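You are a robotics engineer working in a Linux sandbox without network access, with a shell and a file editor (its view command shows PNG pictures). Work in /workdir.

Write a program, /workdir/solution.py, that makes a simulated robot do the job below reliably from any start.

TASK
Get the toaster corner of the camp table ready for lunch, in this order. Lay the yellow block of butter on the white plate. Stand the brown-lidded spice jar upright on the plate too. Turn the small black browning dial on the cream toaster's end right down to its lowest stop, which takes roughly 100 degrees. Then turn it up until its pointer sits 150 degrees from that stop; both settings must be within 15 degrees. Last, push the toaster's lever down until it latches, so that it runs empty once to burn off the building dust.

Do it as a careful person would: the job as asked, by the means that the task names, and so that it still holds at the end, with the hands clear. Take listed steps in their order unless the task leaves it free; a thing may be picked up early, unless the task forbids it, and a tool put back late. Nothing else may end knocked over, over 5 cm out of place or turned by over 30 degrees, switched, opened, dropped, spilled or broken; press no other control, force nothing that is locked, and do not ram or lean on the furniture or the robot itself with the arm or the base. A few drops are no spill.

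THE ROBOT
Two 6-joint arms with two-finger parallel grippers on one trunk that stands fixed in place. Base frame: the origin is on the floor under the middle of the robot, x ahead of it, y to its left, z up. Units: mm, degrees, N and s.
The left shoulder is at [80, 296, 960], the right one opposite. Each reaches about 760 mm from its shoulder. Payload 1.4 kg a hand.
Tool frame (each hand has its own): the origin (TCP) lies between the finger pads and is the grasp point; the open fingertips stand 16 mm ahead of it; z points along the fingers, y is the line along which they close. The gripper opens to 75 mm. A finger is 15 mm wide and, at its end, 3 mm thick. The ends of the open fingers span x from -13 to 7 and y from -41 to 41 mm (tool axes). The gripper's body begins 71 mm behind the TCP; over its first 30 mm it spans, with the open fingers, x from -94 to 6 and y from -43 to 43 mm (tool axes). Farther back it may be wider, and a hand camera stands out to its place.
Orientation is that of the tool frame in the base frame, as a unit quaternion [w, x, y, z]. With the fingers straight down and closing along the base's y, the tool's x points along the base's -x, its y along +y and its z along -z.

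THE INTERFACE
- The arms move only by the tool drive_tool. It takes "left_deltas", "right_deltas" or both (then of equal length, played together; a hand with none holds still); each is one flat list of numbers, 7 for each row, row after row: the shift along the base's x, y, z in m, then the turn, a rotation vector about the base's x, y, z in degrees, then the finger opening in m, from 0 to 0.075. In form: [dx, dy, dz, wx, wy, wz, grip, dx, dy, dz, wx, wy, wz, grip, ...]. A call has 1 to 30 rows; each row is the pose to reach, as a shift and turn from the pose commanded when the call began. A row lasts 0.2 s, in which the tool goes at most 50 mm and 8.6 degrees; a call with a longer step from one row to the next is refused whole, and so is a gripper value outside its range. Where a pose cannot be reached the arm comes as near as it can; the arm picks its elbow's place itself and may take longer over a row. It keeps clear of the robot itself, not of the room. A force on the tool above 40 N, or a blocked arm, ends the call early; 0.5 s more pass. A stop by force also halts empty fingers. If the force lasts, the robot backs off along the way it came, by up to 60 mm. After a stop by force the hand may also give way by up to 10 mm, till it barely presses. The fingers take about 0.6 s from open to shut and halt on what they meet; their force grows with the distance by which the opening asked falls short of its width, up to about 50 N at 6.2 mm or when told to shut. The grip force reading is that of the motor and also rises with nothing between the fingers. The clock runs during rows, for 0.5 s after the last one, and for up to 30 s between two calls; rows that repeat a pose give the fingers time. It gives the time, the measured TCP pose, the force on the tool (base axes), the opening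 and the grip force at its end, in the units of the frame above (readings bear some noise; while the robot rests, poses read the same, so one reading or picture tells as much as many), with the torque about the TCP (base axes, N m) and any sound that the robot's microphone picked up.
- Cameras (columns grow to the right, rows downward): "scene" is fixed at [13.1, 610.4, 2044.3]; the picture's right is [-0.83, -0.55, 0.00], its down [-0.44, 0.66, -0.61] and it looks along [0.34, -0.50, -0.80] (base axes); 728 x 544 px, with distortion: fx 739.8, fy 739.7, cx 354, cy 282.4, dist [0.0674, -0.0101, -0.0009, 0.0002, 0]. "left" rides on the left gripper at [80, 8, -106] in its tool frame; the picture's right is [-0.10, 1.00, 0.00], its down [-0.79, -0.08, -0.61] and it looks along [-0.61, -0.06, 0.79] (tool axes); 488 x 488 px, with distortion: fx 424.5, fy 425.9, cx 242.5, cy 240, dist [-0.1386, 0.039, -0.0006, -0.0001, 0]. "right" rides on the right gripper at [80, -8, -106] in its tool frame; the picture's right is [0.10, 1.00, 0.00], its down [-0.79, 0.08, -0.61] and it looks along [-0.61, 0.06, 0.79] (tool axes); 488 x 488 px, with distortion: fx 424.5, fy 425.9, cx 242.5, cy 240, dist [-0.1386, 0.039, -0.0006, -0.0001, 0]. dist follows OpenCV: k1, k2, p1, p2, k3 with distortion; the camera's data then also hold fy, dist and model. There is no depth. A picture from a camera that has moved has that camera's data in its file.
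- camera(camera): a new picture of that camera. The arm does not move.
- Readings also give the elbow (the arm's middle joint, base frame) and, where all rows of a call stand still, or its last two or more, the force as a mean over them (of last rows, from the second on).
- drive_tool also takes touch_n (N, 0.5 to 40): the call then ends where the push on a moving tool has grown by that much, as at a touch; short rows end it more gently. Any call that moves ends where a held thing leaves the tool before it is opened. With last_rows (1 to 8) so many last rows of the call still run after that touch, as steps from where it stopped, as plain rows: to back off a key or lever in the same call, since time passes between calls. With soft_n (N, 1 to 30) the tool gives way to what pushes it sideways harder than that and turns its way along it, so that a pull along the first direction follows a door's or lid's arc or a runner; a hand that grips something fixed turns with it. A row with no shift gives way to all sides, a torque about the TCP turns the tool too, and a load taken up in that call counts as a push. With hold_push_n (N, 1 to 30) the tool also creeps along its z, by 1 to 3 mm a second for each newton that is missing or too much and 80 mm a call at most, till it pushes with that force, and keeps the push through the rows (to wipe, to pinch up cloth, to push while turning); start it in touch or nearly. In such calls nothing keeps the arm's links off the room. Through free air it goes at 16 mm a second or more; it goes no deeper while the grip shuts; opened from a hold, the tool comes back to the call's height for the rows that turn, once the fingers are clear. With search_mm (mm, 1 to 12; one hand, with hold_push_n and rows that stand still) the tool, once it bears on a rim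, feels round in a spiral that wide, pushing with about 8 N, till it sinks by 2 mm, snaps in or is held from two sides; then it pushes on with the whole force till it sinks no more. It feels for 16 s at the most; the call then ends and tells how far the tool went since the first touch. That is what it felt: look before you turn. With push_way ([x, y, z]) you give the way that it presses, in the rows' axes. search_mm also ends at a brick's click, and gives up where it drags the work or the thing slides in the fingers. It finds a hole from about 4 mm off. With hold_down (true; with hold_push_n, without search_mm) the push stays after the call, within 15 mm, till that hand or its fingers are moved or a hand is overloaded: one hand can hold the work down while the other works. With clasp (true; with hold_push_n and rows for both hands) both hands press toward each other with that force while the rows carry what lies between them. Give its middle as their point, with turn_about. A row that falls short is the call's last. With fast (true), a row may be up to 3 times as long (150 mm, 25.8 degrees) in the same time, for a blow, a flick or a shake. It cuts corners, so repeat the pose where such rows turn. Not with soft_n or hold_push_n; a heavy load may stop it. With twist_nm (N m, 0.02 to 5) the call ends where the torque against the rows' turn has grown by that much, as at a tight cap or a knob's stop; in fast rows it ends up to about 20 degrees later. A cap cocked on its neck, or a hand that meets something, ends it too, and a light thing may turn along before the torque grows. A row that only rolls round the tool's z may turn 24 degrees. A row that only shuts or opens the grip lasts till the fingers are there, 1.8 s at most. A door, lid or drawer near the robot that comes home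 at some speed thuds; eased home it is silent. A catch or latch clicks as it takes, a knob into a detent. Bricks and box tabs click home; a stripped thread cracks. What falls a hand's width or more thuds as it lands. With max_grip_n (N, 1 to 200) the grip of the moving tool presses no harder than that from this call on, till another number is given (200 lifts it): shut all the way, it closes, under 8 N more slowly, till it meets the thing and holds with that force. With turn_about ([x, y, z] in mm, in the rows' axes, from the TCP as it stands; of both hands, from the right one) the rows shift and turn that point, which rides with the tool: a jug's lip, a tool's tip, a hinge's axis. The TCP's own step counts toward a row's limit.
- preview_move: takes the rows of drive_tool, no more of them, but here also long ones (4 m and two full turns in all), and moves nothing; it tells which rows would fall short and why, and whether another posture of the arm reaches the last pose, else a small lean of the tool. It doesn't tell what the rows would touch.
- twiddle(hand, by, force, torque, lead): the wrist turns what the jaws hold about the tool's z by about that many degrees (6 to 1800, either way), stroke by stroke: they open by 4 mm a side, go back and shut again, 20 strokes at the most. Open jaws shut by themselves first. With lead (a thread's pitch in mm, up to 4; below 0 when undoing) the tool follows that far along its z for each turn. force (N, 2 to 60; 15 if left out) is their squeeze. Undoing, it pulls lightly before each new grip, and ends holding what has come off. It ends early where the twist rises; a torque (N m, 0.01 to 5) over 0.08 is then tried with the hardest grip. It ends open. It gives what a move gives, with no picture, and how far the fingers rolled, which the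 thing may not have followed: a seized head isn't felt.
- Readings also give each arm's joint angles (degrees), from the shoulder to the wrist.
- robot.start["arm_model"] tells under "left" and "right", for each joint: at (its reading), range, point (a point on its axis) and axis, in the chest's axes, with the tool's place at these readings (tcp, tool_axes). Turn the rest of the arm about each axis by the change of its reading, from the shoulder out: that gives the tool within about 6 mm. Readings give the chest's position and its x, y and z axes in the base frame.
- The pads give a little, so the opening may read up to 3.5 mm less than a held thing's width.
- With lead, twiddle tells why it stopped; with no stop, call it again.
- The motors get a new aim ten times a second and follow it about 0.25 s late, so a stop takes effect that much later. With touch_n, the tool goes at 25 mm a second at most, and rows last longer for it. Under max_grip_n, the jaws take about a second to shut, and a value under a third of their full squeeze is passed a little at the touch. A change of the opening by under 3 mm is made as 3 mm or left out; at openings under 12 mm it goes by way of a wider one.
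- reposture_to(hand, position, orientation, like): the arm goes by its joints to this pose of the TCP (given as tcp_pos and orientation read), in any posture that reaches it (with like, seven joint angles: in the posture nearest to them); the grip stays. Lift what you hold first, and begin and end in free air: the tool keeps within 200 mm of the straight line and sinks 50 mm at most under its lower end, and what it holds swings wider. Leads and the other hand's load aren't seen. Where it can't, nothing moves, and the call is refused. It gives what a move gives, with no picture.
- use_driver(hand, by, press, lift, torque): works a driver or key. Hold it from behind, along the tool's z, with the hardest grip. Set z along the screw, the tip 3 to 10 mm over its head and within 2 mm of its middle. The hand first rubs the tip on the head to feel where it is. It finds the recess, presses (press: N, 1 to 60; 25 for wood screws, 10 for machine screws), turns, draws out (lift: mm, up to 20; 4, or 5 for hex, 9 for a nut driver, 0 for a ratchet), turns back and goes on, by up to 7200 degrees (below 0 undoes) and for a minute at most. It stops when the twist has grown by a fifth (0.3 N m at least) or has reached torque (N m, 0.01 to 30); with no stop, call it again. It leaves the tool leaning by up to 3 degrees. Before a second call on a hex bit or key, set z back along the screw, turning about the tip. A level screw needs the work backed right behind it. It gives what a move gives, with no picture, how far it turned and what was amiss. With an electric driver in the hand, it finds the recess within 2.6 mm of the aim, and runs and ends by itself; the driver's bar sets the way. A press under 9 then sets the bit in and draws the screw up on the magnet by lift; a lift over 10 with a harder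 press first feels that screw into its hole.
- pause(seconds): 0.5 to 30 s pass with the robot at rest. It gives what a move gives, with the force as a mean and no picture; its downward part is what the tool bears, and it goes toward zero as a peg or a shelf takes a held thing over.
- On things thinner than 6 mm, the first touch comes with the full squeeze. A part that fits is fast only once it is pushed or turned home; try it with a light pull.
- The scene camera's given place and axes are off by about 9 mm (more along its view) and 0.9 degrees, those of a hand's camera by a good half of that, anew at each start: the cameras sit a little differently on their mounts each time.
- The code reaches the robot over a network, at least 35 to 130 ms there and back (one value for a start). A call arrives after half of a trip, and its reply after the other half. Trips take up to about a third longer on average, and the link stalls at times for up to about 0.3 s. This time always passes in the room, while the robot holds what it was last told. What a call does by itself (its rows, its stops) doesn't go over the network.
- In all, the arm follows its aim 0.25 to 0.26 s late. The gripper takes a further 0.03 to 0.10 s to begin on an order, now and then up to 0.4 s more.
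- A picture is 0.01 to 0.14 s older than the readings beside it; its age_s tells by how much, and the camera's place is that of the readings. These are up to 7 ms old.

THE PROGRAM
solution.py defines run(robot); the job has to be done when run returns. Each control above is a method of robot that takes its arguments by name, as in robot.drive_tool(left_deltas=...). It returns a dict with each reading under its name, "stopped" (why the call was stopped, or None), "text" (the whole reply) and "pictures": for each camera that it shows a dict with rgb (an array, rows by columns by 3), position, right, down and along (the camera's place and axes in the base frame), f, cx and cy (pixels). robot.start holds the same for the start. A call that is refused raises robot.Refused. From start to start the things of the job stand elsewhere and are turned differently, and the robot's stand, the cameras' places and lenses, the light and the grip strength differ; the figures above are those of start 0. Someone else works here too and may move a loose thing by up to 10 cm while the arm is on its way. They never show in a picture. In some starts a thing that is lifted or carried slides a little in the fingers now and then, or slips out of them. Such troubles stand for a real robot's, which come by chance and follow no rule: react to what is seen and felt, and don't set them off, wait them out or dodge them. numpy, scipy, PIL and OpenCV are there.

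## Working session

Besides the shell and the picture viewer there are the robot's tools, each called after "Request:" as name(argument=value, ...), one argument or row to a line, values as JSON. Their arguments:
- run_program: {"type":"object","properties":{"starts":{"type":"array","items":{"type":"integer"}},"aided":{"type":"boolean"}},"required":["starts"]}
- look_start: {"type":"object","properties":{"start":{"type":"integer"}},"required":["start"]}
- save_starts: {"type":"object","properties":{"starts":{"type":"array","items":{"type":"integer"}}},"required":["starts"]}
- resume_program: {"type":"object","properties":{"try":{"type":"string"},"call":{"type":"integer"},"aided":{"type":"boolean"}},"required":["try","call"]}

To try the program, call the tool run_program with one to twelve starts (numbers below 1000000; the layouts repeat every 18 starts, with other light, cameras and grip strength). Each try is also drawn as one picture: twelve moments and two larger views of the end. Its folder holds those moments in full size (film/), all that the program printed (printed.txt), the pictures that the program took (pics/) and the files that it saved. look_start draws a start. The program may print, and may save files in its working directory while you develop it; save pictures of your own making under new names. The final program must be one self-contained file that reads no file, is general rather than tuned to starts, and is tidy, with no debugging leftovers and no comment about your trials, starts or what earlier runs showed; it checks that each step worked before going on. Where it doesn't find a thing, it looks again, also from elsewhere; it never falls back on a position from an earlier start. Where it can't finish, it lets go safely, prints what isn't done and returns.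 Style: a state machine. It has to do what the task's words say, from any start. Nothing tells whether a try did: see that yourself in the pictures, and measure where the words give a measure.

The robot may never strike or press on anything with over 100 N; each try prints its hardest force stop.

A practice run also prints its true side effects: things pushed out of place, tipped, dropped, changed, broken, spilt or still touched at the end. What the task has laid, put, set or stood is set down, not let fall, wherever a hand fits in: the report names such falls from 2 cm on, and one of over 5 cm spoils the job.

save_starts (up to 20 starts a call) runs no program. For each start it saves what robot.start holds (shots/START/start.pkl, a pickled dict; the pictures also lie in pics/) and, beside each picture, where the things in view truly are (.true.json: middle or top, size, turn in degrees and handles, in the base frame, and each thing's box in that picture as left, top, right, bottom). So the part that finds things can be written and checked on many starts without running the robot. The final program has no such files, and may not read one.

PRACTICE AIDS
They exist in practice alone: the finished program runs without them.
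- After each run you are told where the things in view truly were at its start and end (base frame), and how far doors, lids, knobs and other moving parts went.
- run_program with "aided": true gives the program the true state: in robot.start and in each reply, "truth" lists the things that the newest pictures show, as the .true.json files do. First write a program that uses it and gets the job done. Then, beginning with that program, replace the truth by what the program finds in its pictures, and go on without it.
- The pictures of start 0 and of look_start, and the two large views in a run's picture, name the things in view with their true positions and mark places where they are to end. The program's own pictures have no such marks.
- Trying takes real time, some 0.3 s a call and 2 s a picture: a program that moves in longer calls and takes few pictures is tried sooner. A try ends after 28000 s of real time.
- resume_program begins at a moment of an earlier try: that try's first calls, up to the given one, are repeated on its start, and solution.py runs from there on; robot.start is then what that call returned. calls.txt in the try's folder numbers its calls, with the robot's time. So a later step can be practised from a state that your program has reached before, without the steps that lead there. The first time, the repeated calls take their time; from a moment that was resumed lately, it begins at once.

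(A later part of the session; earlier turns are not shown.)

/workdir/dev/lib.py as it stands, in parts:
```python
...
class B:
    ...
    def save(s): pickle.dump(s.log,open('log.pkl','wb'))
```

Request:
run_program(
  starts=[1117,1118,1119,1120,1121,1122,1123,1124,1125,1128],
)

```text
start 1117: the program ran to its end; ended at 488 s after 239 calls; force stops 0; side effects: none; picture: runs/067_start1117/film.png
truly, at the start (base frame, mm): butter middle [546.0, -80.0, 898.0], turned -129.0 degrees; dinner plate middle [498.0, 170.0, 892.0], turned 175.0 degrees; spice jar middle [443.0, -101.0, 930.0], turned 147.0 degrees; toaster browning dial middle [662.0, -30.0, 918.0], turned to 100.0 degrees (shut 0.0, open 250.0); toaster lever middle [771.0, 0.0, 1006.0], slid to -0.0 (shut 0.0, open 76.0); microwave timer dial middle [380.0, 377.0, 977.0], turned to 0.0 degrees (shut 0.0, open 300.0); microwave power dial middle [380.0, 377.0, 1074.0], turned to 180.0 degrees (shut 0.0, open 180.0); lid middle [443.0, -101.0, 974.0], turned 147.0 degrees; microwave door middle [408.0, 606.0, 1021.0], turned to 0.0 degrees (shut 0.0, open 100.0); toaster cancel button middle [665.0, 30.0, 918.0], slid to -0.0 (shut 0.0, open 2.0)
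truly, at the end (base frame, mm): butter middle [497.0, 199.0, 904.0], turned -169.0 degrees; dinner plate middle [498.0, 170.0, 892.0], turned 175.0 degrees; spice jar middle [519.0, 145.0, 936.0], turned -163.0 degrees; toaster browning dial middle [661.0, -30.0, 918.0], turned to 150.2 degrees (shut 0.0, open 250.0); toaster lever middle [771.0, 0.0, 931.0], slid to 75.4 (shut 0.0, open 76.0); microwave timer dial middle [380.0, 377.0, 977.0], turned to 0.0 degrees (shut 0.0, open 300.0); microwave power dial middle [380.0, 377.0, 1074.0], turned to 180.0 degrees (shut 0.0, open 180.0); lid middle [519.0, 145.0, 981.0], turned -163.0 degrees; microwave door middle [408.0, 606.0, 1021.0], turned to 0.0 degrees (shut 0.0, open 100.0)
truly, parts that move: toaster browning dial turns from 0 (shut) to 250 (open) degrees: 100 at the start, -0 to 150.3 on the way, 150.2 at the end; toaster lever slides from 0 (shut) to 76 (open) mm: -0 at the start, -0 to 75.4 on the way, 75.4 at the end; microwave timer dial turns from 0 (shut) to 300 (open) degrees: 0 at the start, 0 to 0 on the way, 0 at the end; microwave power dial turns from 0 (shut) to 180 (open) degrees: 180 at the start, 180 to 180 on the way, 180 at the end; microwave door turns from 0 (shut) to 100 (open) degrees: 0 at the start, 0 to 0 on the way, 0 at the end; toaster cancel button slides from 0 (shut) to 2 (open) mm: -0 at the start, -0 to -0 on the way, -0 at the end
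done: butter laid on the plate
done: spice jar stood on the plate
done: dial turned down to its stop
done: dial turned up by 150 degrees
CHECK_LEVER: the lever has come up again
done: lever latched

start 1118: the program ran to its end; ended at 442 s after 222 calls; force stops 0; side effects: none; picture: runs/067_start1118/film.png
truly, at the start (base frame, mm): butter middle [453.0, -17.0, 898.0], turned -126.0 degrees; dinner plate middle [510.0, 230.0, 892.0], turned 180.0 degrees; spice jar middle [451.0, -152.0, 930.0], turned -156.0 degrees; toaster lever middle [771.0, 50.0, 1006.0], slid to -0.0 (shut 0.0, open 76.0); lid middle [451.0, -152.0, 974.0], turned -156.0 degrees; slice of bread middle [469.0, 531.0, 1157.0]; microwave door middle [408.0, 656.0, 1021.0], turned to 0.0 degrees (shut 0.0, open 100.0); green hand towel middle [689.0, -472.0, 913.0], its own corners [[818.0, -299.0, 913.0], [576.0, -296.0, 913.0], [567.0, -637.0, 913.0], [810.0, -640.0, 913.0]], 100% lying open; toaster cancel button middle [665.0, 80.0, 918.0], slid to -0.0 (shut 0.0, open 2.0)
truly, at the end (base frame, mm): dinner plate middle [510.0, 230.0, 892.0], turned -180.0 degrees; spice jar middle [531.0, 186.0, 936.0], turned -156.0 degrees; toaster browning dial middle [661.0, 20.0, 918.0], turned to 150.0 degrees (shut 0.0, open 250.0); toaster lever middle [771.0, 50.0, 931.0], slid to 75.4 (shut 0.0, open 76.0); lid middle [531.0, 186.0, 981.0], turned -156.0 degrees; slice of bread middle [469.0, 531.0, 1157.0]; microwave door middle [408.0, 656.0, 1021.0], turned to 0.0 degrees (shut 0.0, open 100.0)
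truly, parts that move: toaster lever slides from 0 (shut) to 76 (open) mm: -0 at the start, -0 to 75.4 on the way, 75.4 at the end; microwave door turns from 0 (shut) to 100 (open) degrees: 0 at the start, 0 to 0 on the way, 0 at the end; toaster cancel button slides from 0 (shut) to 2 (open) mm: -0 at the start, -0 to -0 on the way, -0 at the end; toaster browning dial turns from 0 (shut) to 250 (open) degrees: 100 at the start, 0 to 156.1 on the way, 150 at the end; microwave timer dial turns from 0 (shut) to 300 (open) degrees: 0 at the start, 0 to 0 on the way, 0 at the end; microwave power dial turns from 0 (shut) to 180 (open) degrees: 180 at the start, 180 to 180 on the way, 180 at the end
done: butter laid on the plate
done: spice jar stood on the plate
done: dial turned down to its stop
done: dial turned up by 150 degrees
done: lever latched

start 1119: the program ran to its end; ended at 440 s after 221 calls; force stops 0; side effects: none; picture: runs/067_start1119/film.png
truly, at the start (base frame, mm): butter middle [570.0, 25.0, 898.0], turned 102.0 degrees; dinner plate middle [560.0, 230.0, 892.0], turned 180.0 degrees; spice jar middle [482.0, -154.0, 930.0], turned 131.0 degrees; toaster browning dial middle [712.0, 20.0, 918.0], turned to 100.0 degrees (shut 0.0, open 250.0); toaster lever middle [821.0, 50.0, 1006.0], slid to -0.0 (shut 0.0, open 76.0); microwave timer dial middle [430.0, 426.0, 977.0], turned to 0.0 degrees (shut 0.0, open 300.0); lid middle [482.0, -154.0, 974.0], turned 131.0 degrees; microwave power dial middle [430.0, 426.0, 1074.0], turned to 180.0 degrees (shut 0.0, open 180.0); microwave door middle [458.0, 656.0, 1021.0], turned to 0.0 degrees (shut 0.0, open 100.0)
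truly, at the end (base frame, mm): butter middle [574.0, 256.0, 904.0], turned 160.0 degrees; dinner plate middle [560.0, 230.0, 892.0], turned -180.0 degrees; spice jar middle [554.0, 188.0, 936.0], turned 165.0 degrees; toaster browning dial middle [711.0, 20.0, 918.0], turned to 150.3 degrees (shut 0.0, open 250.0); toaster lever middle [821.0, 50.0, 931.0], slid to 75.4 (shut 0.0, open 76.0); microwave timer dial middle [430.0, 426.0, 977.0], turned to 0.0 degrees (shut 0.0, open 300.0); microwave power dial middle [430.0, 426.0, 1074.0], turned to 180.0 degrees (shut 0.0, open 180.0); lid middle [554.0, 188.0, 981.0], turned 165.0 degrees
truly, parts that move: toaster browning dial turns from 0 (shut) to 250 (open) degrees: 100 at the start, -0 to 150.5 on the way, 150.3 at the end; toaster lever slides from 0 (shut) to 76 (open) mm: -0 at the start, -0 to 75.4 on the way, 75.4 at the end; microwave timer dial turns from 0 (shut) to 300 (open) degrees: 0 at the start, 0 to 0 on the way, 0 at the end; microwave power dial turns from 0 (shut) to 180 (open) degrees: 180 at the start, 180 to 180 on the way, 180 at the end; microwave door turns from 0 (shut) to 100 (open) degrees: 0 at the start, 0 to 0 on the way, 0 at the end; toaster cancel button slides from 0 (shut) to 2 (open) mm: -0 at the start, -0 to -0 on the way, -0 at the end
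PICK: the left arm was stopped: stopped in row 4 (left hand): the held thing left the tool; the commanded pose is now the measured one
done: butter laid on the plate
done: spice jar stood on the plate
done: dial turned down to its stop
done: dial turned up by 150 degrees
done: lever latched

start 1120: the program ran to its end; ended at 451 s after 229 calls; force stops 0; side effects: none; picture: runs/067_start1120/film.png
truly, at the start (base frame, mm): butter middle [439.0, -37.0, 898.0], turned -13.0 degrees; dinner plate middle [512.0, 184.0, 892.0], turned 93.0 degrees; spice jar middle [543.0, -68.0, 930.0], turned -31.0 degrees; toaster browning dial middle [662.0, 20.0, 918.0], turned to 100.0 degrees (shut 0.0, open 250.0); toaster lever middle [771.0, 50.0, 1006.0], slid to -0.0 (shut 0.0, open 76.0); microwave power dial middle [380.0, 426.0, 1074.0], turned to 180.0 degrees (shut 0.0, open 180.0); lid middle [543.0, -68.0, 974.0], turned -31.0 degrees; microwave door middle [408.0, 656.0, 1021.0], turned to 0.0 degrees (shut 0.0, open 100.0); toaster cancel button middle [665.0, 80.0, 918.0], slid to -0.0 (shut 0.0, open 2.0)
truly, at the end (base frame, mm): butter middle [505.0, 134.0, 904.0], turned -10.0 degrees; dinner plate middle [499.0, 108.0, 892.0], turned 93.0 degrees; spice jar middle [500.0, 69.0, 936.0], turned -28.0 degrees; toaster browning dial middle [658.0, 8.0, 918.0], turned to 150.3 degrees (shut 0.0, open 250.0); toaster lever middle [766.0, 43.0, 931.0], slid to 75.4 (shut 0.0, open 76.0); microwave timer dial middle [380.0, 426.0, 977.0], turned to 0.0 degrees (shut 0.0, open 300.0); microwave power dial middle [380.0, 426.0, 1074.0], turned to 180.0 degrees (shut 0.0, open 180.0); lid middle [500.0, 69.0, 981.0], turned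 -28.0 degrees; microwave door middle [408.0, 656.0, 1021.0], turned to 0.0 degrees (shut 0.0, open 100.0)
truly, parts that move: toaster browning dial turns from 0 (shut) to 250 (open) degrees: 100 at the start, -0 to 150.7 on the way, 150.3 at the end; toaster lever slides from 0 (shut) to 76 (open) mm: -0 at the start, -0 to 75.4 on the way, 75.4 at the end; microwave power dial turns from 0 (shut) to 180 (open) degrees: 180 at the start, 180 to 180 on the way, 180 at the end; microwave door turns from 0 (shut) to 100 (open) degrees: 0 at the start, 0 to 0 on the way, 0 at the end; toaster cancel button slides from 0 (shut) to 2 (open) mm: -0 at the start, -0 to -0 on the way, -0 at the end; microwave timer dial turns from 0 (shut) to 300 (open) degrees: 0 at the start, 0 to 0 on the way, 0 at the end
done: butter laid on the plate
done: spice jar stood on the plate
done: dial turned down to its stop
DIAL_UP: the toaster is not in sight where it was
done: dial turned up by 150 degrees
CHECK_LEVER: the lever has come up again
done: lever latched

start 1121: the program ran to its end; ended at 309 s after 150 calls; force stops 1, the hardest at 40 N; side effects: none; picture: runs/067_start1121/film.png
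truly, at the start (base frame, mm): butter middle [435.0, -113.0, 898.0], turned -56.0 degrees; dinner plate middle [466.0, 120.0, 892.0], turned 90.0 degrees; spice jar middle [400.0, -242.0, 930.0], turned -9.0 degrees; toaster browning dial middle [612.0, -80.0, 918.0], turned to 100.0 degrees (shut 0.0, open 250.0); toaster lever middle [721.0, -50.0, 1006.0], slid to -0.0 (shut 0.0, open 76.0); microwave power dial middle [330.0, 327.0, 1074.0], turned to 180.0 degrees (shut 0.0, open 180.0); microwave timer dial middle [330.0, 327.0, 977.0], turned to 0.0 degrees (shut 0.0, open 300.0); slice of bread middle [538.0, 332.0, 1157.0]; lid middle [400.0, -242.0, 974.0], turned -9.0 degrees; microwave door middle [358.0, 556.0, 1021.0], turned to 0.0 degrees (shut 0.0, open 100.0); green hand towel middle [639.0, -572.0, 913.0], its own corners [[768.0, -399.0, 913.0], [526.0, -396.0, 913.0], [517.0, -737.0, 913.0], [760.0, -740.0, 913.0]], 100% lying open
truly, at the end (base frame, mm): butter middle [473.0, 144.0, 904.0], turned -11.0 degrees; dinner plate middle [466.0, 120.0, 892.0], turned 90.0 degrees; spice jar middle [464.0, 75.0, 936.0], turned 7.0 degrees; toaster lever middle [721.0, -49.0, 931.0], slid to 75.4 (shut 0.0, open 76.0); microwave power dial middle [330.0, 327.0, 1074.0], turned to 180.0 degrees (shut 0.0, open 180.0); microwave door middle [358.0, 556.0, 1021.0], turned to 0.0 degrees (shut 0.0, open 100.0); lid middle [464.0, 75.0, 981.0], turned 7.0 degrees; slice of bread middle [538.0, 332.0, 1157.0]
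truly, parts that move: toaster browning dial turns from 0 (shut) to 250 (open) degrees: 100 at the start, 0 to 150.3 on the way, 150.3 at the end; toaster lever slides from 0 (shut) to 76 (open) mm: -0 at the start, -0 to 75.4 on the way, 75.4 at the end; microwave power dial turns from 0 (shut) to 180 (open) degrees: 180 at the start, 180 to 180 on the way, 180 at the end; microwave timer dial turns from 0 (shut) to 300 (open) degrees: 0 at the start, 0 to 0 on the way, 0 at the end; microwave door turns from 0 (shut) to 100 (open) degrees: 0 at the start, 0 to 0 on the way, 0 at the end; toaster cancel button slides from 0 (shut) to 2 (open) mm: -0 at the start, -0 to -0 on the way, -0 at the end
done: butter laid on the plate
done: spice jar stood on the plate
done: dial turned down to its stop
done: dial turned up by 150 degrees
PRESS_LEVER: the right arm was stopped: stopped in row 16 (right hand): the force on the tool passed its limit at 40 N (the readings are from after the stop); the commanded pose is now the measured one
done: lever latched

start 1122: the program ran to its end; ended at 413 s after 210 calls; force stops 0; side effects: none; picture: runs/067_start1122/film.png
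truly, at the start (base frame, mm): butter middle [493.0, -107.0, 898.0], turned 67.0 degrees; dinner plate middle [473.0, 115.0, 892.0], turned -3.0 degrees; spice jar middle [518.0, -208.0, 930.0], turned 145.0 degrees; toaster browning dial middle [662.0, -30.0, 918.0], turned to 100.0 degrees (shut 0.0, open 250.0); toaster lever middle [771.0, 0.0, 1006.0], slid to -0.0 (shut 0.0, open 76.0); microwave power dial middle [380.0, 377.0, 1074.0], turned to 180.0 degrees (shut 0.0, open 180.0); lid middle [518.0, -208.0, 974.0], turned 145.0 degrees; microwave door middle [408.0, 606.0, 1021.0], turned to 0.0 degrees (shut 0.0, open 100.0); toaster cancel button middle [665.0, 30.0, 918.0], slid to -0.0 (shut 0.0, open 2.0); green hand towel middle [689.0, -522.0, 913.0], its own corners [[818.0, -349.0, 913.0], [576.0, -346.0, 913.0], [567.0, -687.0, 913.0], [810.0, -690.0, 913.0]], 100% lying open
truly, at the end (base frame, mm): butter middle [464.0, 150.0, 904.0], turned 10.0 degrees; dinner plate middle [473.0, 116.0, 892.0], turned -3.0 degrees; spice jar middle [481.0, 87.0, 936.0], turned -174.0 degrees; toaster browning dial middle [661.0, -29.0, 918.0], turned to 149.7 degrees (shut 0.0, open 250.0); toaster lever middle [771.0, 0.0, 931.0], slid to 75.4 (shut 0.0, open 76.0); microwave timer dial middle [380.0, 377.0, 977.0], turned to 0.0 degrees (shut 0.0, open 300.0); microwave power dial middle [380.0, 377.0, 1074.0], turned to 180.0 degrees (shut 0.0, open 180.0); lid middle [481.0, 87.0, 981.0], turned -174.0 degrees; microwave door middle [408.0, 606.0, 1021.0], turned to 0.0 degrees (shut 0.0, open 100.0)
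truly, parts that move: toaster browning dial turns from 0 (shut) to 250 (open) degrees: 100 at the start, -0 to 152.4 on the way, 149.7 at the end; toaster lever slides from 0 (shut) to 76 (open) mm: -0 at the start, -0 to 75.4 on the way, 75.4 at the end; microwave power dial turns from 0 (shut) to 180 (open) degrees: 180 at the start, 180 to 180 on the way, 180 at the end; microwave door turns from 0 (shut) to 100 (open) degrees: 0 at the start, 0 to 0 on the way, 0 at the end; toaster cancel button slides from 0 (shut) to 2 (open) mm: -0 at the start, -0 to -0 on the way, -0 at the end; microwave timer dial turns from 0 (shut) to 300 (open) degrees: 0 at the start, 0 to 0 on the way, 0 at the end
PICK: the butter is not in sight where it was
done: butter laid on the plate
done: spice jar stood on the plate
done: dial turned down to its stop
done: dial turned up by 150 degrees
done: lever latched

start 1123: the program ran to its end; ended at 536 s after 260 calls; force stops 0; side effects: none; picture: runs/067_start1123/film.png
truly, at the start (base frame, mm): butter middle [557.0, -110.0, 898.0], turned 168.0 degrees; dinner plate middle [568.0, 109.0, 892.0], turned 92.0 degrees; spice jar middle [596.0, -247.0, 930.0], turned 19.0 degrees; toaster browning dial middle [712.0, -80.0, 918.0], turned to 100.0 degrees (shut 0.0, open 250.0); toaster lever middle [821.0, -50.0, 1006.0], slid to -0.0 (shut 0.0, open 76.0); microwave timer dial middle [430.0, 327.0, 977.0], turned to 0.0 degrees (shut 0.0, open 300.0); microwave power dial middle [430.0, 327.0, 1074.0], turned to 180.0 degrees (shut 0.0, open 180.0); lid middle [596.0, -247.0, 974.0], turned 19.0 degrees; microwave door middle [458.0, 556.0, 1021.0], turned to 0.0 degrees (shut 0.0, open 100.0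); slice of bread middle [638.0, 329.0, 1157.0]
truly, at the end (base frame, mm): butter middle [579.0, 131.0, 904.0], turned 161.0 degrees; dinner plate middle [568.0, 109.0, 892.0], turned 92.0 degrees; spice jar middle [557.0, 74.0, 936.0], turned 31.0 degrees; toaster browning dial middle [712.0, -80.0, 918.0], turned to 150.2 degrees (shut 0.0, open 250.0); toaster lever middle [821.0, -50.0, 931.0], slid to 75.4 (shut 0.0, open 76.0); microwave timer dial middle [430.0, 327.0, 977.0], turned to 0.0 degrees (shut 0.0, open 300.0); microwave power dial middle [430.0, 327.0, 1074.0], turned to 180.0 degrees (shut 0.0, open 180.0); microwave door middle [458.0, 556.0, 1021.0], turned to 0.0 degrees (shut 0.0, open 100.0); lid middle [557.0, 74.0, 981.0], turned 31.0 degrees
truly, parts that move: toaster browning dial turns from 0 (shut) to 250 (open) degrees: 100 at the start, -0 to 150.6 on the way, 150.2 at the end; toaster lever slides from 0 (shut) to 76 (open) mm: -0 at the start, -0 to 75.4 on the way, 75.4 at the end; microwave timer dial turns from 0 (shut) to 300 (open) degrees: 0 at the start, 0 to 0 on the way, 0 at the end; microwave power dial turns from 0 (shut) to 180 (open) degrees: 180 at the start, 180 to 180 on the way, 180 at the end; microwave door turns from 0 (shut) to 100 (open) degrees: 0 at the start, 0 to 0 on the way, 0 at the end; toaster cancel button slides from 0 (shut) to 2 (open) mm: -0 at the start, -0 to -0 on the way, -0 at the end
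done: butter laid on the plate
done: spice jar stood on the plate
done: dial turned down to its stop
done: dial turned up by 150 degrees
CHECK_LEVER: the lever has come up again
CHECK_LEVER: the lever has come up again
done: lever latched

start 1124: the program ran to its end; ended at 330 s after 172 calls; force stops 1, the hardest at 40 N; side effects: none; picture: runs/067_start1124/film.png
truly, at the start (base frame, mm): butter middle [472.0, 0.0, 898.0], turned -153.0 degrees; dinner plate middle [510.0, 230.0, 892.0], turned 180.0 degrees; spice jar middle [449.0, -130.0, 930.0], turned 89.0 degrees; toaster browning dial middle [662.0, 20.0, 918.0], turned to 100.0 degrees (shut 0.0, open 250.0); toaster lever middle [771.0, 50.0, 1006.0], slid to -0.0 (shut 0.0, open 76.0); lid middle [449.0, -130.0, 974.0], turned 89.0 degrees; green hand towel middle [689.0, -472.0, 913.0], its own corners [[818.0, -299.0, 913.0], [576.0, -296.0, 913.0], [567.0, -637.0, 913.0], [810.0, -640.0, 913.0]], 100% lying open; toaster cancel button middle [665.0, 80.0, 918.0], slid to -0.0 (shut 0.0, open 2.0)
truly, at the end (base frame, mm): butter middle [502.0, 251.0, 904.0], turned -160.0 degrees; dinner plate middle [510.0, 230.0, 892.0], turned -180.0 degrees; spice jar middle [530.0, 186.0, 936.0], turned 90.0 degrees; toaster browning dial middle [661.0, 21.0, 918.0], turned to 150.5 degrees (shut 0.0, open 250.0); toaster lever middle [771.0, 50.0, 931.0], slid to 75.4 (shut 0.0, open 76.0); lid middle [530.0, 186.0, 981.0], turned 90.0 degrees
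truly, parts that move: toaster browning dial turns from 0 (shut) to 250 (open) degrees: 100 at the start, -0 to 151.2 on the way, 150.5 at the end; toaster lever slides from 0 (shut) to 76 (open) mm: -0 at the start, -0 to 75.4 on the way, 75.4 at the end; toaster cancel button slides from 0 (shut) to 2 (open) mm: -0 at the start, -0 to -0 on the way, -0 at the end
done: butter laid on the plate
done: spice jar stood on the plate
done: dial turned down to its stop
done: dial turned up by 150 degrees
PRESS_LEVER: the left arm was stopped: stopped in row 19 (left hand): the force on the tool passed its limit at 40 N (the readings are from after the stop); the commanded pose is now the measured one
done: lever latched

start 1125: the program ran to its end; ended at 385 s after 194 calls; force stops 0; side effects: butter broken; picture: runs/067_start1125/film.png
truly, at the start (base frame, mm): butter middle [366.0, -152.0, 898.0], turned 36.0 degrees; dinner plate middle [460.0, 130.0, 892.0], turned 180.0 degrees; spice jar middle [482.0, -211.0, 930.0], turned -28.0 degrees; toaster browning dial middle [612.0, -80.0, 918.0], turned to 100.0 degrees (shut 0.0, open 250.0); toaster lever middle [721.0, -50.0, 1006.0], slid to -0.0 (shut 0.0, open 76.0); microwave power dial middle [330.0, 327.0, 1074.0], turned to 180.0 degrees (shut 0.0, open 180.0); microwave timer dial middle [330.0, 327.0, 977.0], turned to 0.0 degrees (shut 0.0, open 300.0); slice of bread middle [431.0, 431.0, 1157.0]; microwave door middle [358.0, 556.0, 1021.0], turned to 0.0 degrees (shut 0.0, open 100.0); slice of bread middle [431.0, 571.0, 1157.0]; lid middle [482.0, -211.0, 974.0], turned -28.0 degrees; green hand towel middle [639.0, -572.0, 913.0], its own corners [[768.0, -399.0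, 913.0], [526.0, -396.0, 913.0], [517.0, -737.0, 913.0], [760.0, -740.0, 913.0]], 100% lying open
truly, at the end (base frame, mm): butter middle [438.0, 142.0, 904.0], turned 60.0 degrees; dinner plate middle [460.0, 130.0, 892.0], turned -180.0 degrees; spice jar middle [500.0, 107.0, 936.0], turned -20.0 degrees; toaster browning dial middle [611.0, -79.0, 918.0], turned to 150.1 degrees (shut 0.0, open 250.0); toaster lever middle [721.0, -50.0, 931.0], slid to 75.4 (shut 0.0, open 76.0); microwave timer dial middle [330.0, 327.0, 977.0], turned to 0.0 degrees (shut 0.0, open 300.0); microwave power dial middle [330.0, 327.0, 1074.0], turned to 180.0 degrees (shut 0.0, open 180.0); microwave door middle [358.0, 556.0, 1021.0], turned to 0.0 degrees (shut 0.0, open 100.0); slice of bread middle [431.0, 431.0, 1157.0]; lid middle [500.0, 107.0, 981.0], turned -20.0 degrees; slice of bread middle [431.0, 571.0, 1157.0]
truly, parts that move: toaster browning dial turns from 0 (shut) to 250 (open) degrees: 100 at the start, -0 to 151.6 on the way, 150.1 at the end; toaster lever slides from 0 (shut) to 76 (open) mm: -0 at the start, -0 to 75.4 on the way, 75.4 at the end; microwave power dial turns from 0 (shut) to 180 (open) degrees: 180 at the start, 180 to 180 on the way, 180 at the end; microwave timer dial turns from 0 (shut) to 300 (open) degrees: 0 at the start, 0 to 0 on the way, 0 at the end; microwave door turns from 0 (shut) to 100 (open) degrees: 0 at the start, 0 to 0 on the way, 0 at the end; toaster cancel button slides from 0 (shut) to 2 (open) mm: -0 at the start, -0 to -0 on the way, -0 at the end
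PICK: the butter is 42 mm from where it was
done: butter laid on the plate
done: spice jar stood on the plate
done: dial turned down to its stop
done: dial turned up by 150 degrees
done: lever latched

start 1128: the program ran to its end; ended at 398 s after 197 calls; force stops 0; side effects: none; picture: runs/067_start1128/film.png
truly, at the start (base frame, mm): butter middle [460.0, 10.0, 898.0], turned -78.0 degrees; dinner plate middle [560.0, 230.0, 892.0], turned 180.0 degrees; spice jar middle [490.0, -148.0, 930.0], turned -65.0 degrees; toaster browning dial middle [712.0, 20.0, 918.0], turned to 100.0 degrees (shut 0.0, open 250.0); toaster lever middle [821.0, 50.0, 1006.0], slid to -0.0 (shut 0.0, open 76.0); lid middle [490.0, -148.0, 974.0], turned -65.0 degrees; microwave power dial middle [430.0, 426.0, 1074.0], turned to 180.0 degrees (shut 0.0, open 180.0); microwave door middle [458.0, 656.0, 1021.0], turned to 0.0 degrees (shut 0.0, open 100.0)
truly, at the end (base frame, mm): butter middle [559.0, 256.0, 904.0], turned -22.0 degrees; dinner plate middle [560.0, 230.0, 892.0], turned -180.0 degrees; spice jar middle [529.0, 186.0, 936.0], turned -22.0 degrees; toaster browning dial middle [712.0, 21.0, 918.0], turned to 150.4 degrees (shut 0.0, open 250.0); toaster lever middle [821.0, 51.0, 931.0], slid to 75.4 (shut 0.0, open 76.0); microwave timer dial middle [430.0, 426.0, 977.0], turned to 0.0 degrees (shut 0.0, open 300.0); microwave power dial middle [430.0, 426.0, 1074.0], turned to 180.0 degrees (shut 0.0, open 180.0); lid middle [529.0, 186.0, 981.0], turned -22.0 degrees
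truly, parts that move: toaster browning dial turns from 0 (shut) to 250 (open) degrees: 100 at the start, -0 to 150.5 on the way, 150.4 at the end; toaster lever slides from 0 (shut) to 76 (open) mm: -0 at the start, -0 to 75.4 on the way, 75.4 at the end; microwave power dial turns from 0 (shut) to 180 (open) degrees: 180 at the start, 180 to 180 on the way, 180 at the end; microwave door turns from 0 (shut) to 100 (open) degrees: 0 at the start, 0 to 0 on the way, 0 at the end; microwave timer dial turns from 0 (shut) to 300 (open) degrees: 0 at the start, 0 to 0 on the way, 0 at the end; toaster cancel button slides from 0 (shut) to 2 (open) mm: -0 at the start, -0 to -0 on the way, -0 at the end
done: butter laid on the plate
done: spice jar stood on the plate
DIAL_DOWN: the right hand has met something
done: dial turned down to its stop
done: dial turned up by 150 degrees
done: lever latched
```

```bash
cd /workdir; cmp solution.py /tmp/cand5.py && cmp solution.py runs/067_start1128/solution.py && echo same; head -70 runs/067_start1125/calls.txt | tr '\n' ';'; ls runs/067_start1125/pics | grep png | head -40 | tr '\n' ' '; sed -n 274,378p src/50_job.py
```

```text
same
1 6.6 s drive_tool;2 8.9 s drive_tool;3 14.3 s drive_tool;4 14.4 s camera;5 15.4 s camera;6 23.0 s drive_tool;7 23.8 s drive_tool;8 23.9 s camera;9 30.9 s drive_tool;10 31.7 s drive_tool;11 38.3 s drive_tool;12 39.9 s drive_tool;13 39.9 s camera;14 46.9 s drive_tool;15 48.5 s drive_tool;16 48.5 s camera;17 48.7 s camera;18 49.8 s camera;19 56.1 s drive_tool;20 56.2 s camera;21 58.1 s drive_tool;22 60.9 s drive_tool;23 65.7 s drive_tool;24 65.7 s camera;25 66.9 s camera;26 74.1 s drive_tool;27 75.1 s drive_tool;28 75.2 s camera;29 76.7 s drive_tool;30 78.1 s drive_tool;31 78.2 s camera;32 79.4 s drive_tool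;33 81.7 s drive_tool;34 82.7 s drive_tool;35 86.1 s drive_tool;36 87.3 s drive_tool;37 90.6 s drive_tool;38 91.8 s drive_tool;39 95.4 s drive_tool;40 96.6 s drive_tool;41 100.1 s drive_tool;42 101.3 s drive_tool;43 104.9 s drive_tool;44 106.3 s drive_tool;45 109.8 s drive_tool;46 111.0 s drive_tool;47 114.8 s drive_tool;48 114.9 s camera;49 117.7 s drive_tool;50 117.7 s camera;51 118.9 s drive_tool;52 119.0 s camera;53 120.3 s drive_tool;54 120.4 s camera;55 125.0 s drive_tool;56 125.1 s camera;57 126.4 s drive_tool;58 127.4 s drive_tool;59 128.4 s drive_tool;60 129.4 s drive_tool;61 130.5 s drive_tool;62 133.1 s drive_tool;63 139.7 s drive_tool;64 145.3 s drive_tool;65 145.4 s camera;66 146.6 s camera;67 153.3 s drive_tool;68 153.4 s camera;69 154.3 s drive_tool;70 155.6 s drive_tool;000_left.png 000_right.png 000_scene.png 006_scene.png 007_scene.png 011_right.png 018_left.png 022_scene.png 023_scene.png 024_scene.png 027_right.png 032_scene.png 033_scene.png 037_right.png 040_right.png 063_right.png 065_scene.png 067_scene.png 069_right.png 071_scene.png 082_scene.png 083_scene.png 085_right.png 089_right.png 092_right.png 094_scene.png 096_scene.png 098_right.png 100_scene.png 110_scene.png 111_scene.png 115_right.png 118_right.png 120_right.png 126_right.png 128_right.png 136_right.png 138_right.png 145_right.png 147_right.png 
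    def pick(self):
        """Closes in on the thing by sight, grips it and lifts it."""
        arm, thing, grip = self.transfer.arm, self.transfer.thing, self.transfer.grip
        hand = self.world[thing] * grip
        leeway = (20, 20, 12, 2, 2, 6) if thing is BUTTER else (20, 20, 12, 0.3, 0.3, 0.1)
        self.approach(arm, hand.backed(HOVER))
        self.sight(thing, thing.model, 45, leeway, thing.yaws if thing is BUTTER else (0,))
        arm.settle(hand.backed(HOVER - 10), within=5.0)
        arm.settle(hand.backed(30), within=3.5, pace=10.0)
        self.sight(thing, thing.model, 12, leeway, tolerance=12.0)
        arm.settle(hand, pace=10.0)
        hold = squared(thing, grip)
        if thing is BUTTER and norm(grip.step_to(hold)) > 5:    # a grip askew would dent it, so it is only turned
            arm.set_fingers(thing.width + 1.5, thing.squeeze)
            return self.let_go(hand)
        arm.grasp(thing)
        self.holding, self.transfer.grip = True, hold.shifted((arm.pose.p - hand.p) * Z)
        self.first_hold = arm.gap, arm.imprint(thing.marking)
        arm.glide(arm.pose.shifted(thing.skim * Z), pace=2.0)
        self.check_hold()
        return State.REPLAN if self.sees_change() else State.CARRY

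    def check_hold(self):
        if self.arm.is_empty:
            raise Trouble(f"the {self.transfer.thing.name} has slipped out of the fingers")

    def has_slid(self):
        """Whether the thing lies otherwise in the fingers than when it was gripped."""
        self.check_hold()
        arm, thing, (gap, imprint) = self.arm, self.transfer.thing, self.first_hold
        now = np.pad(arm.imprint(thing.marking), ((150, 150), (10, 10)))
        pixels = abs(cv2.matchTemplate(now, imprint, cv2.TM_CCORR).max(1).argmax() - 150)
        return gap - arm.gap > 2.5 or arm.squeeze < 0.3 * thing.squeeze or pixels > 25 + 8 * self.slides

    def carry(self):
        """Carries the thing to just above its goal, keeping it low so that a slip does little harm."""
        arm, thing, grip, goal = self.arm, self.transfer.thing, self.transfer.grip, self.transfer.goal
        _, low, high = carry_way(arm, self.world, thing, grip, arm.pose * grip.inverse(), goal)
        if len(low.p) > 1:
            arm.glide(*low[1:] * grip)
            self.check_hold()
            if self.sees_change():
                return State.REPLAN
        arm.settle(high[0] * grip, within=4.0, pace=10.0, most_lag=np.inf)
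        if self.has_slid():
            self.slides += 1
            return self.break_off("it has slid in the fingers")
        arm.glide(*high[1:] * grip, goal.shifted(min(thing.skim + 10, 20) * Z) * grip)
        self.check_hold()
        return State.REPLAN if self.sees_change() else State.SET_DOWN

    def replan(self):
        """Finds a new goal for the thing in hand: where it belongs, if it is its turn, or else on the table."""
        in_turn = self.transfer.thing is not JAR or self.is_served(BUTTER)
        return self.reroute(proper_goals, table_goals) if in_turn else self.reroute(table_goals)

    def reroute(self, *kinds_of_goals):
        """Sends the thing in hand to the first kind of goal that it can be taken to with good room."""
        thing, grip = self.transfer.thing, self.transfer.grip
        world = {**self.world, thing: raised(thing, self.arm.pose * grip.inverse(), CARRY_HEIGHT)}
        plan = None
        for goals in kinds_of_goals:
            if rating_of(plan) < ROOM_GOOD:
                plan = plan_transfer([self.arm], world, thing, grip[None], *goals(world, thing)) or plan
        if plan is None:
            return self.break_off("there is no way on")
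        self.transfer = plan
        return State.CARRY

    def break_off(self, reason):
        """Has the thing in hand set down where it is, to be taken anew."""
        thing = self.transfer.thing
        print(f"the {thing.name} is set down again: {reason}")
        self.transfer.goal = raised(thing, self.arm.pose * self.transfer.grip.inverse(), 0.0)
        return State.SET_DOWN

    def set_down(self):
        """Lowers the thing until it stands and lets it go."""
        arm, hand = self.arm, self.transfer.goal * self.transfer.grip
        self.lower(hand)
        if arm.pose.p[2] - hand.p[2] > 12 + 8 * self.troubles and not self.has_slid():
            arm.back_off(10, rise=20.0)
            raise Trouble(f"the {self.transfer.thing.name} has come down on something")
        self.note(self.transfer.thing, self.transfer.goal)
        return self.let_go(hand)

    def let_go(self, hand):
        """Opens the fingers and leaves a grip the way the hand came in."""
        self.arm.set_fingers(WIDE)
        self.holding = False
        self.arm.glide(self.arm.pose.backed(30).shifted(4 * Z), hand.backed(HOVER), pace=10.0)
        return State.PARK

    def lower(self, over):
        """Lowers the hand through a pose until what it holds stops sinking."""
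        heights = [self.arm.pose.p[2]]
        for _ in range(30):
            self.arm.glide(over.shifted((heights[-1] - 7.5 - over.p[2]) * Z), pace=4.0)
            self.check_hold()
            heights.append(self.arm.pose.p[2])
            if len(heights) > 2 and heights[-3] - heights[-1] < 4.5:
                return
        raise Trouble("the held thing meets no ground")
```

View /workdir/runs/067_start1125/film.png

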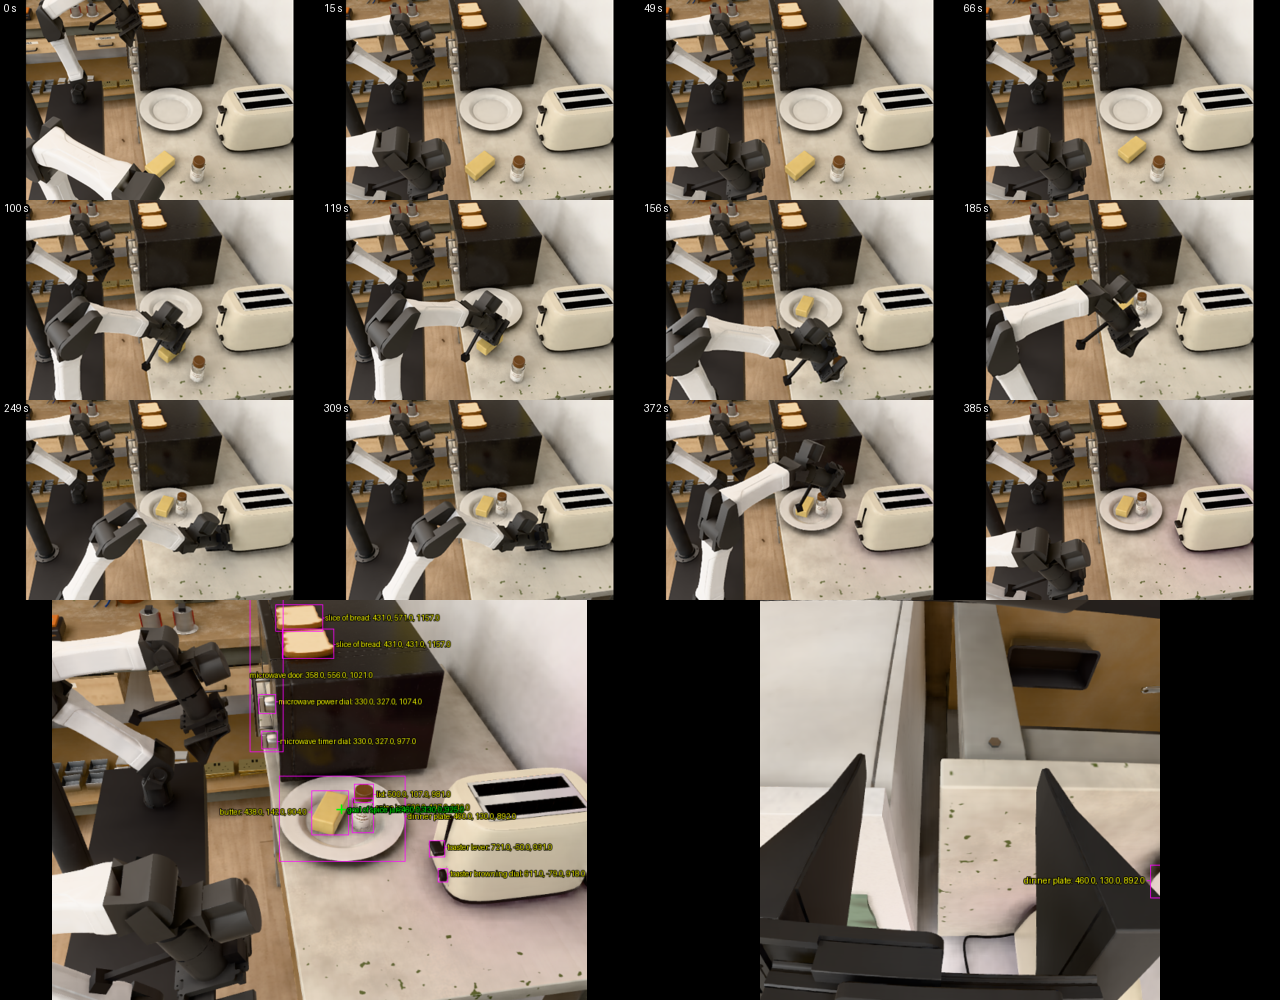

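View /workdir/runs/067_start1118/film.png

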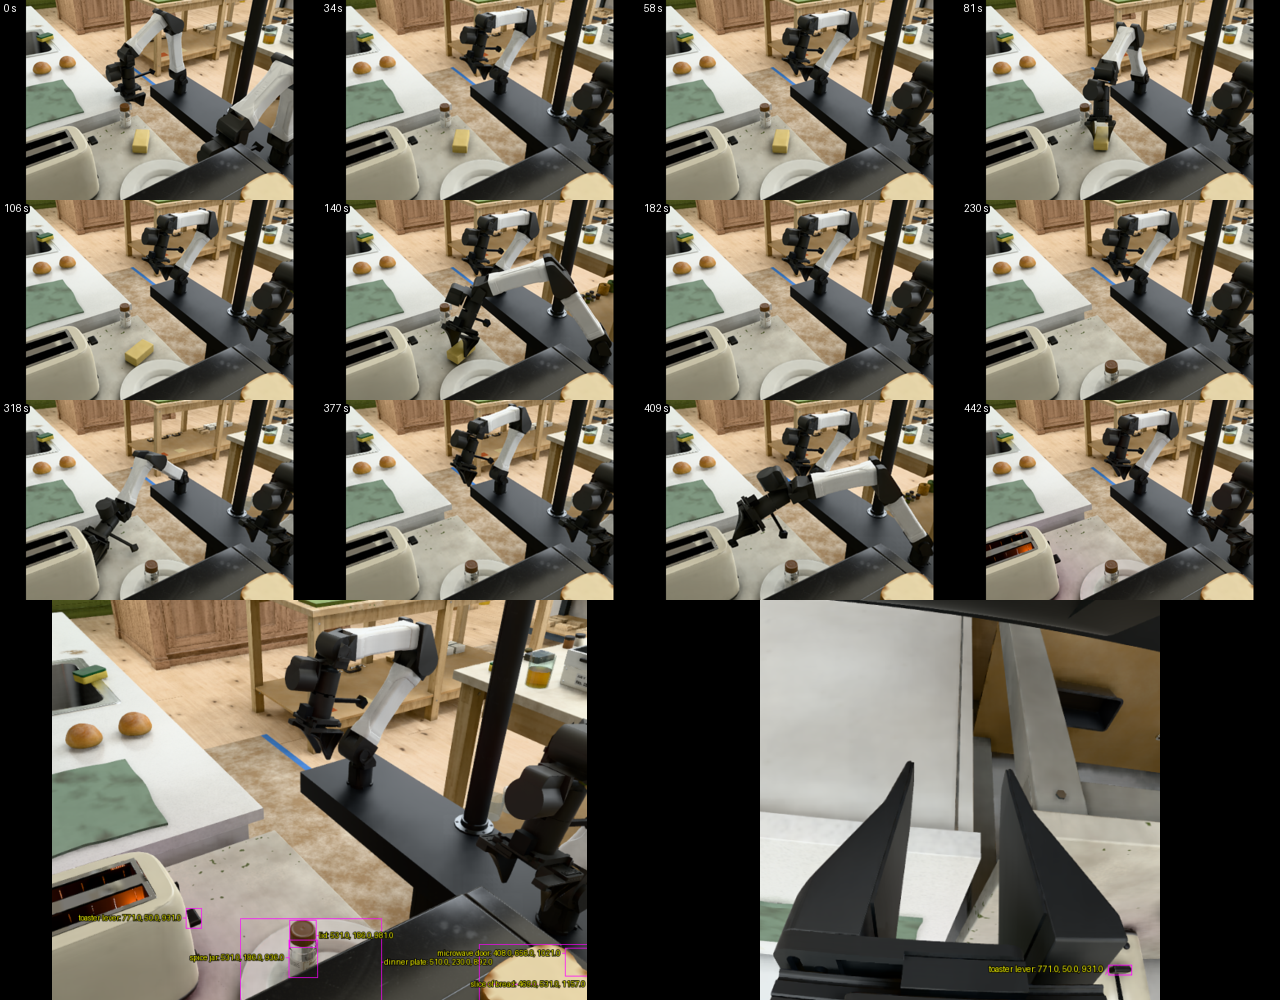

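```bash
cd /workdir && ls runs/067_start1118/pics | grep -E "(left|right).png" | tr '\n' ' '; python3 - <<'E'
from PIL import Image, ImageDraw
import glob,os
fs=sorted(f for f in glob.glob('/workdir/runs/067_start1118/pics/*.png') if 'scene' not in f)
fs=[f for f in fs if 100<=int(os.path.basename(f)[:3])][:14]+fs[-1:]
W=Image.new('RGB',(300*5,300*3))
for i,f in enumerate(fs):
    m=Image.open(f).resize((300,300)); ImageDraw.Draw(m).text((4,4),os.path.basename(f),fill=(255,0,0)); W.paste(m,(300*(i%5),300*(i//5)))
W.save('/tmp/h.png')
E
```

```text
000_left.png 000_right.png 007_right.png 013_right.png 020_left.png 027_right.png 034_right.png 039_right.png 043_right.png 048_right.png 064_right.png 073_left.png 077_left.png 081_left.png 085_left.png 101_right.png 105_left.png 111_left.png 114_left.png 117_left.png 123_left.png 138_right.png 145_right.png 148_right.png 150_right.png 157_right.png 159_right.png 165_right.png 167_right.png 174_right.png 177_right.png 184_right.png 185_right.png 187_right.png 193_right.png 195_right.png 203_right.png 206_right.png 211_right.png 213_right.png 221_right.png 229_right.png 234_left.png 253_right.png 
```

View /tmp/h.png

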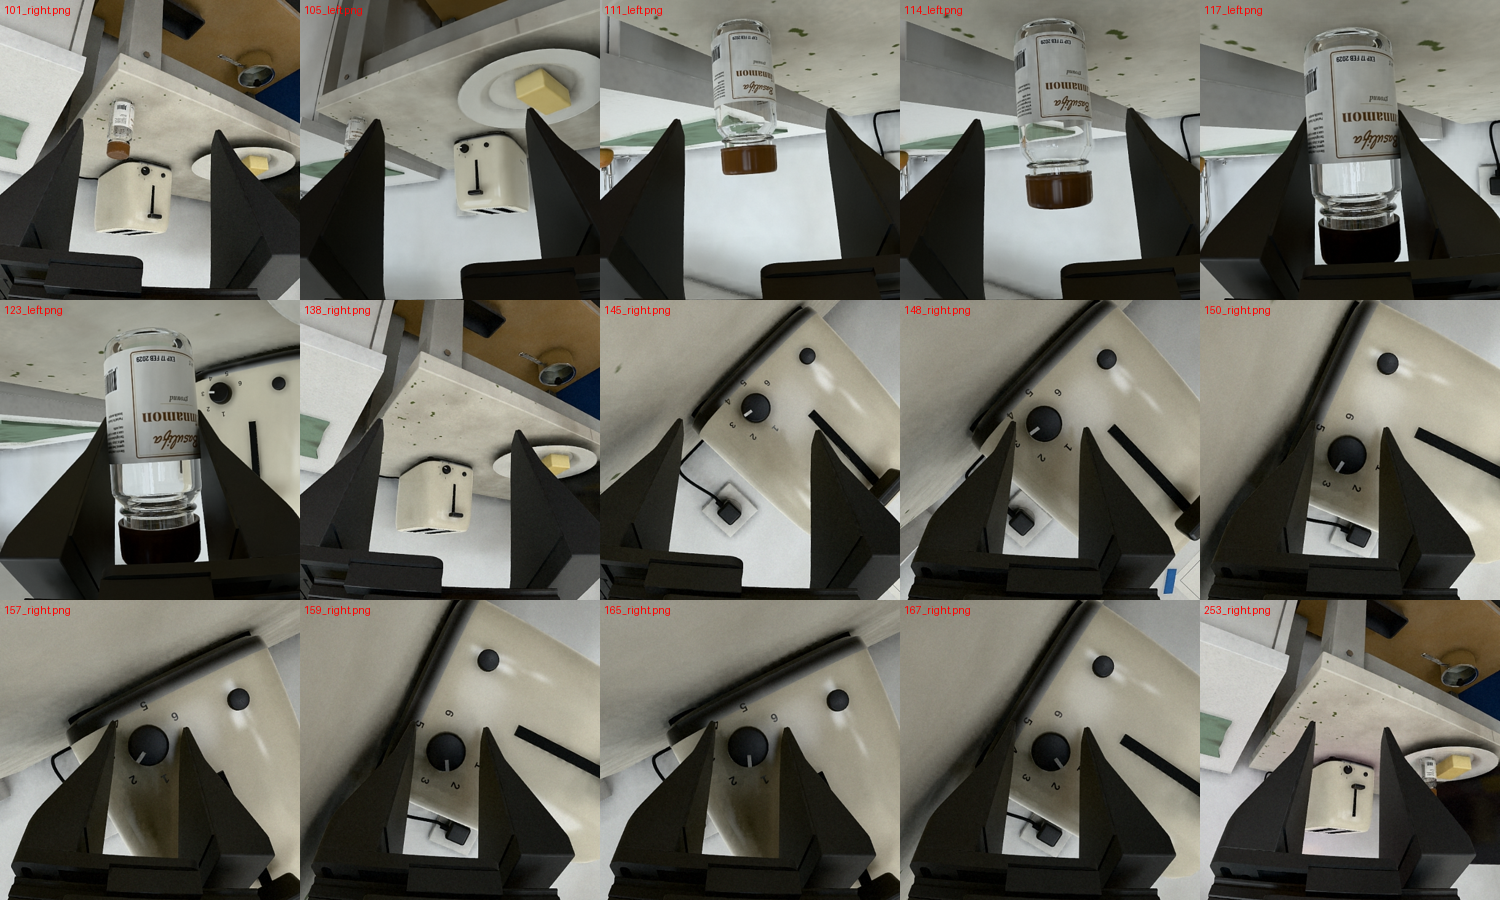

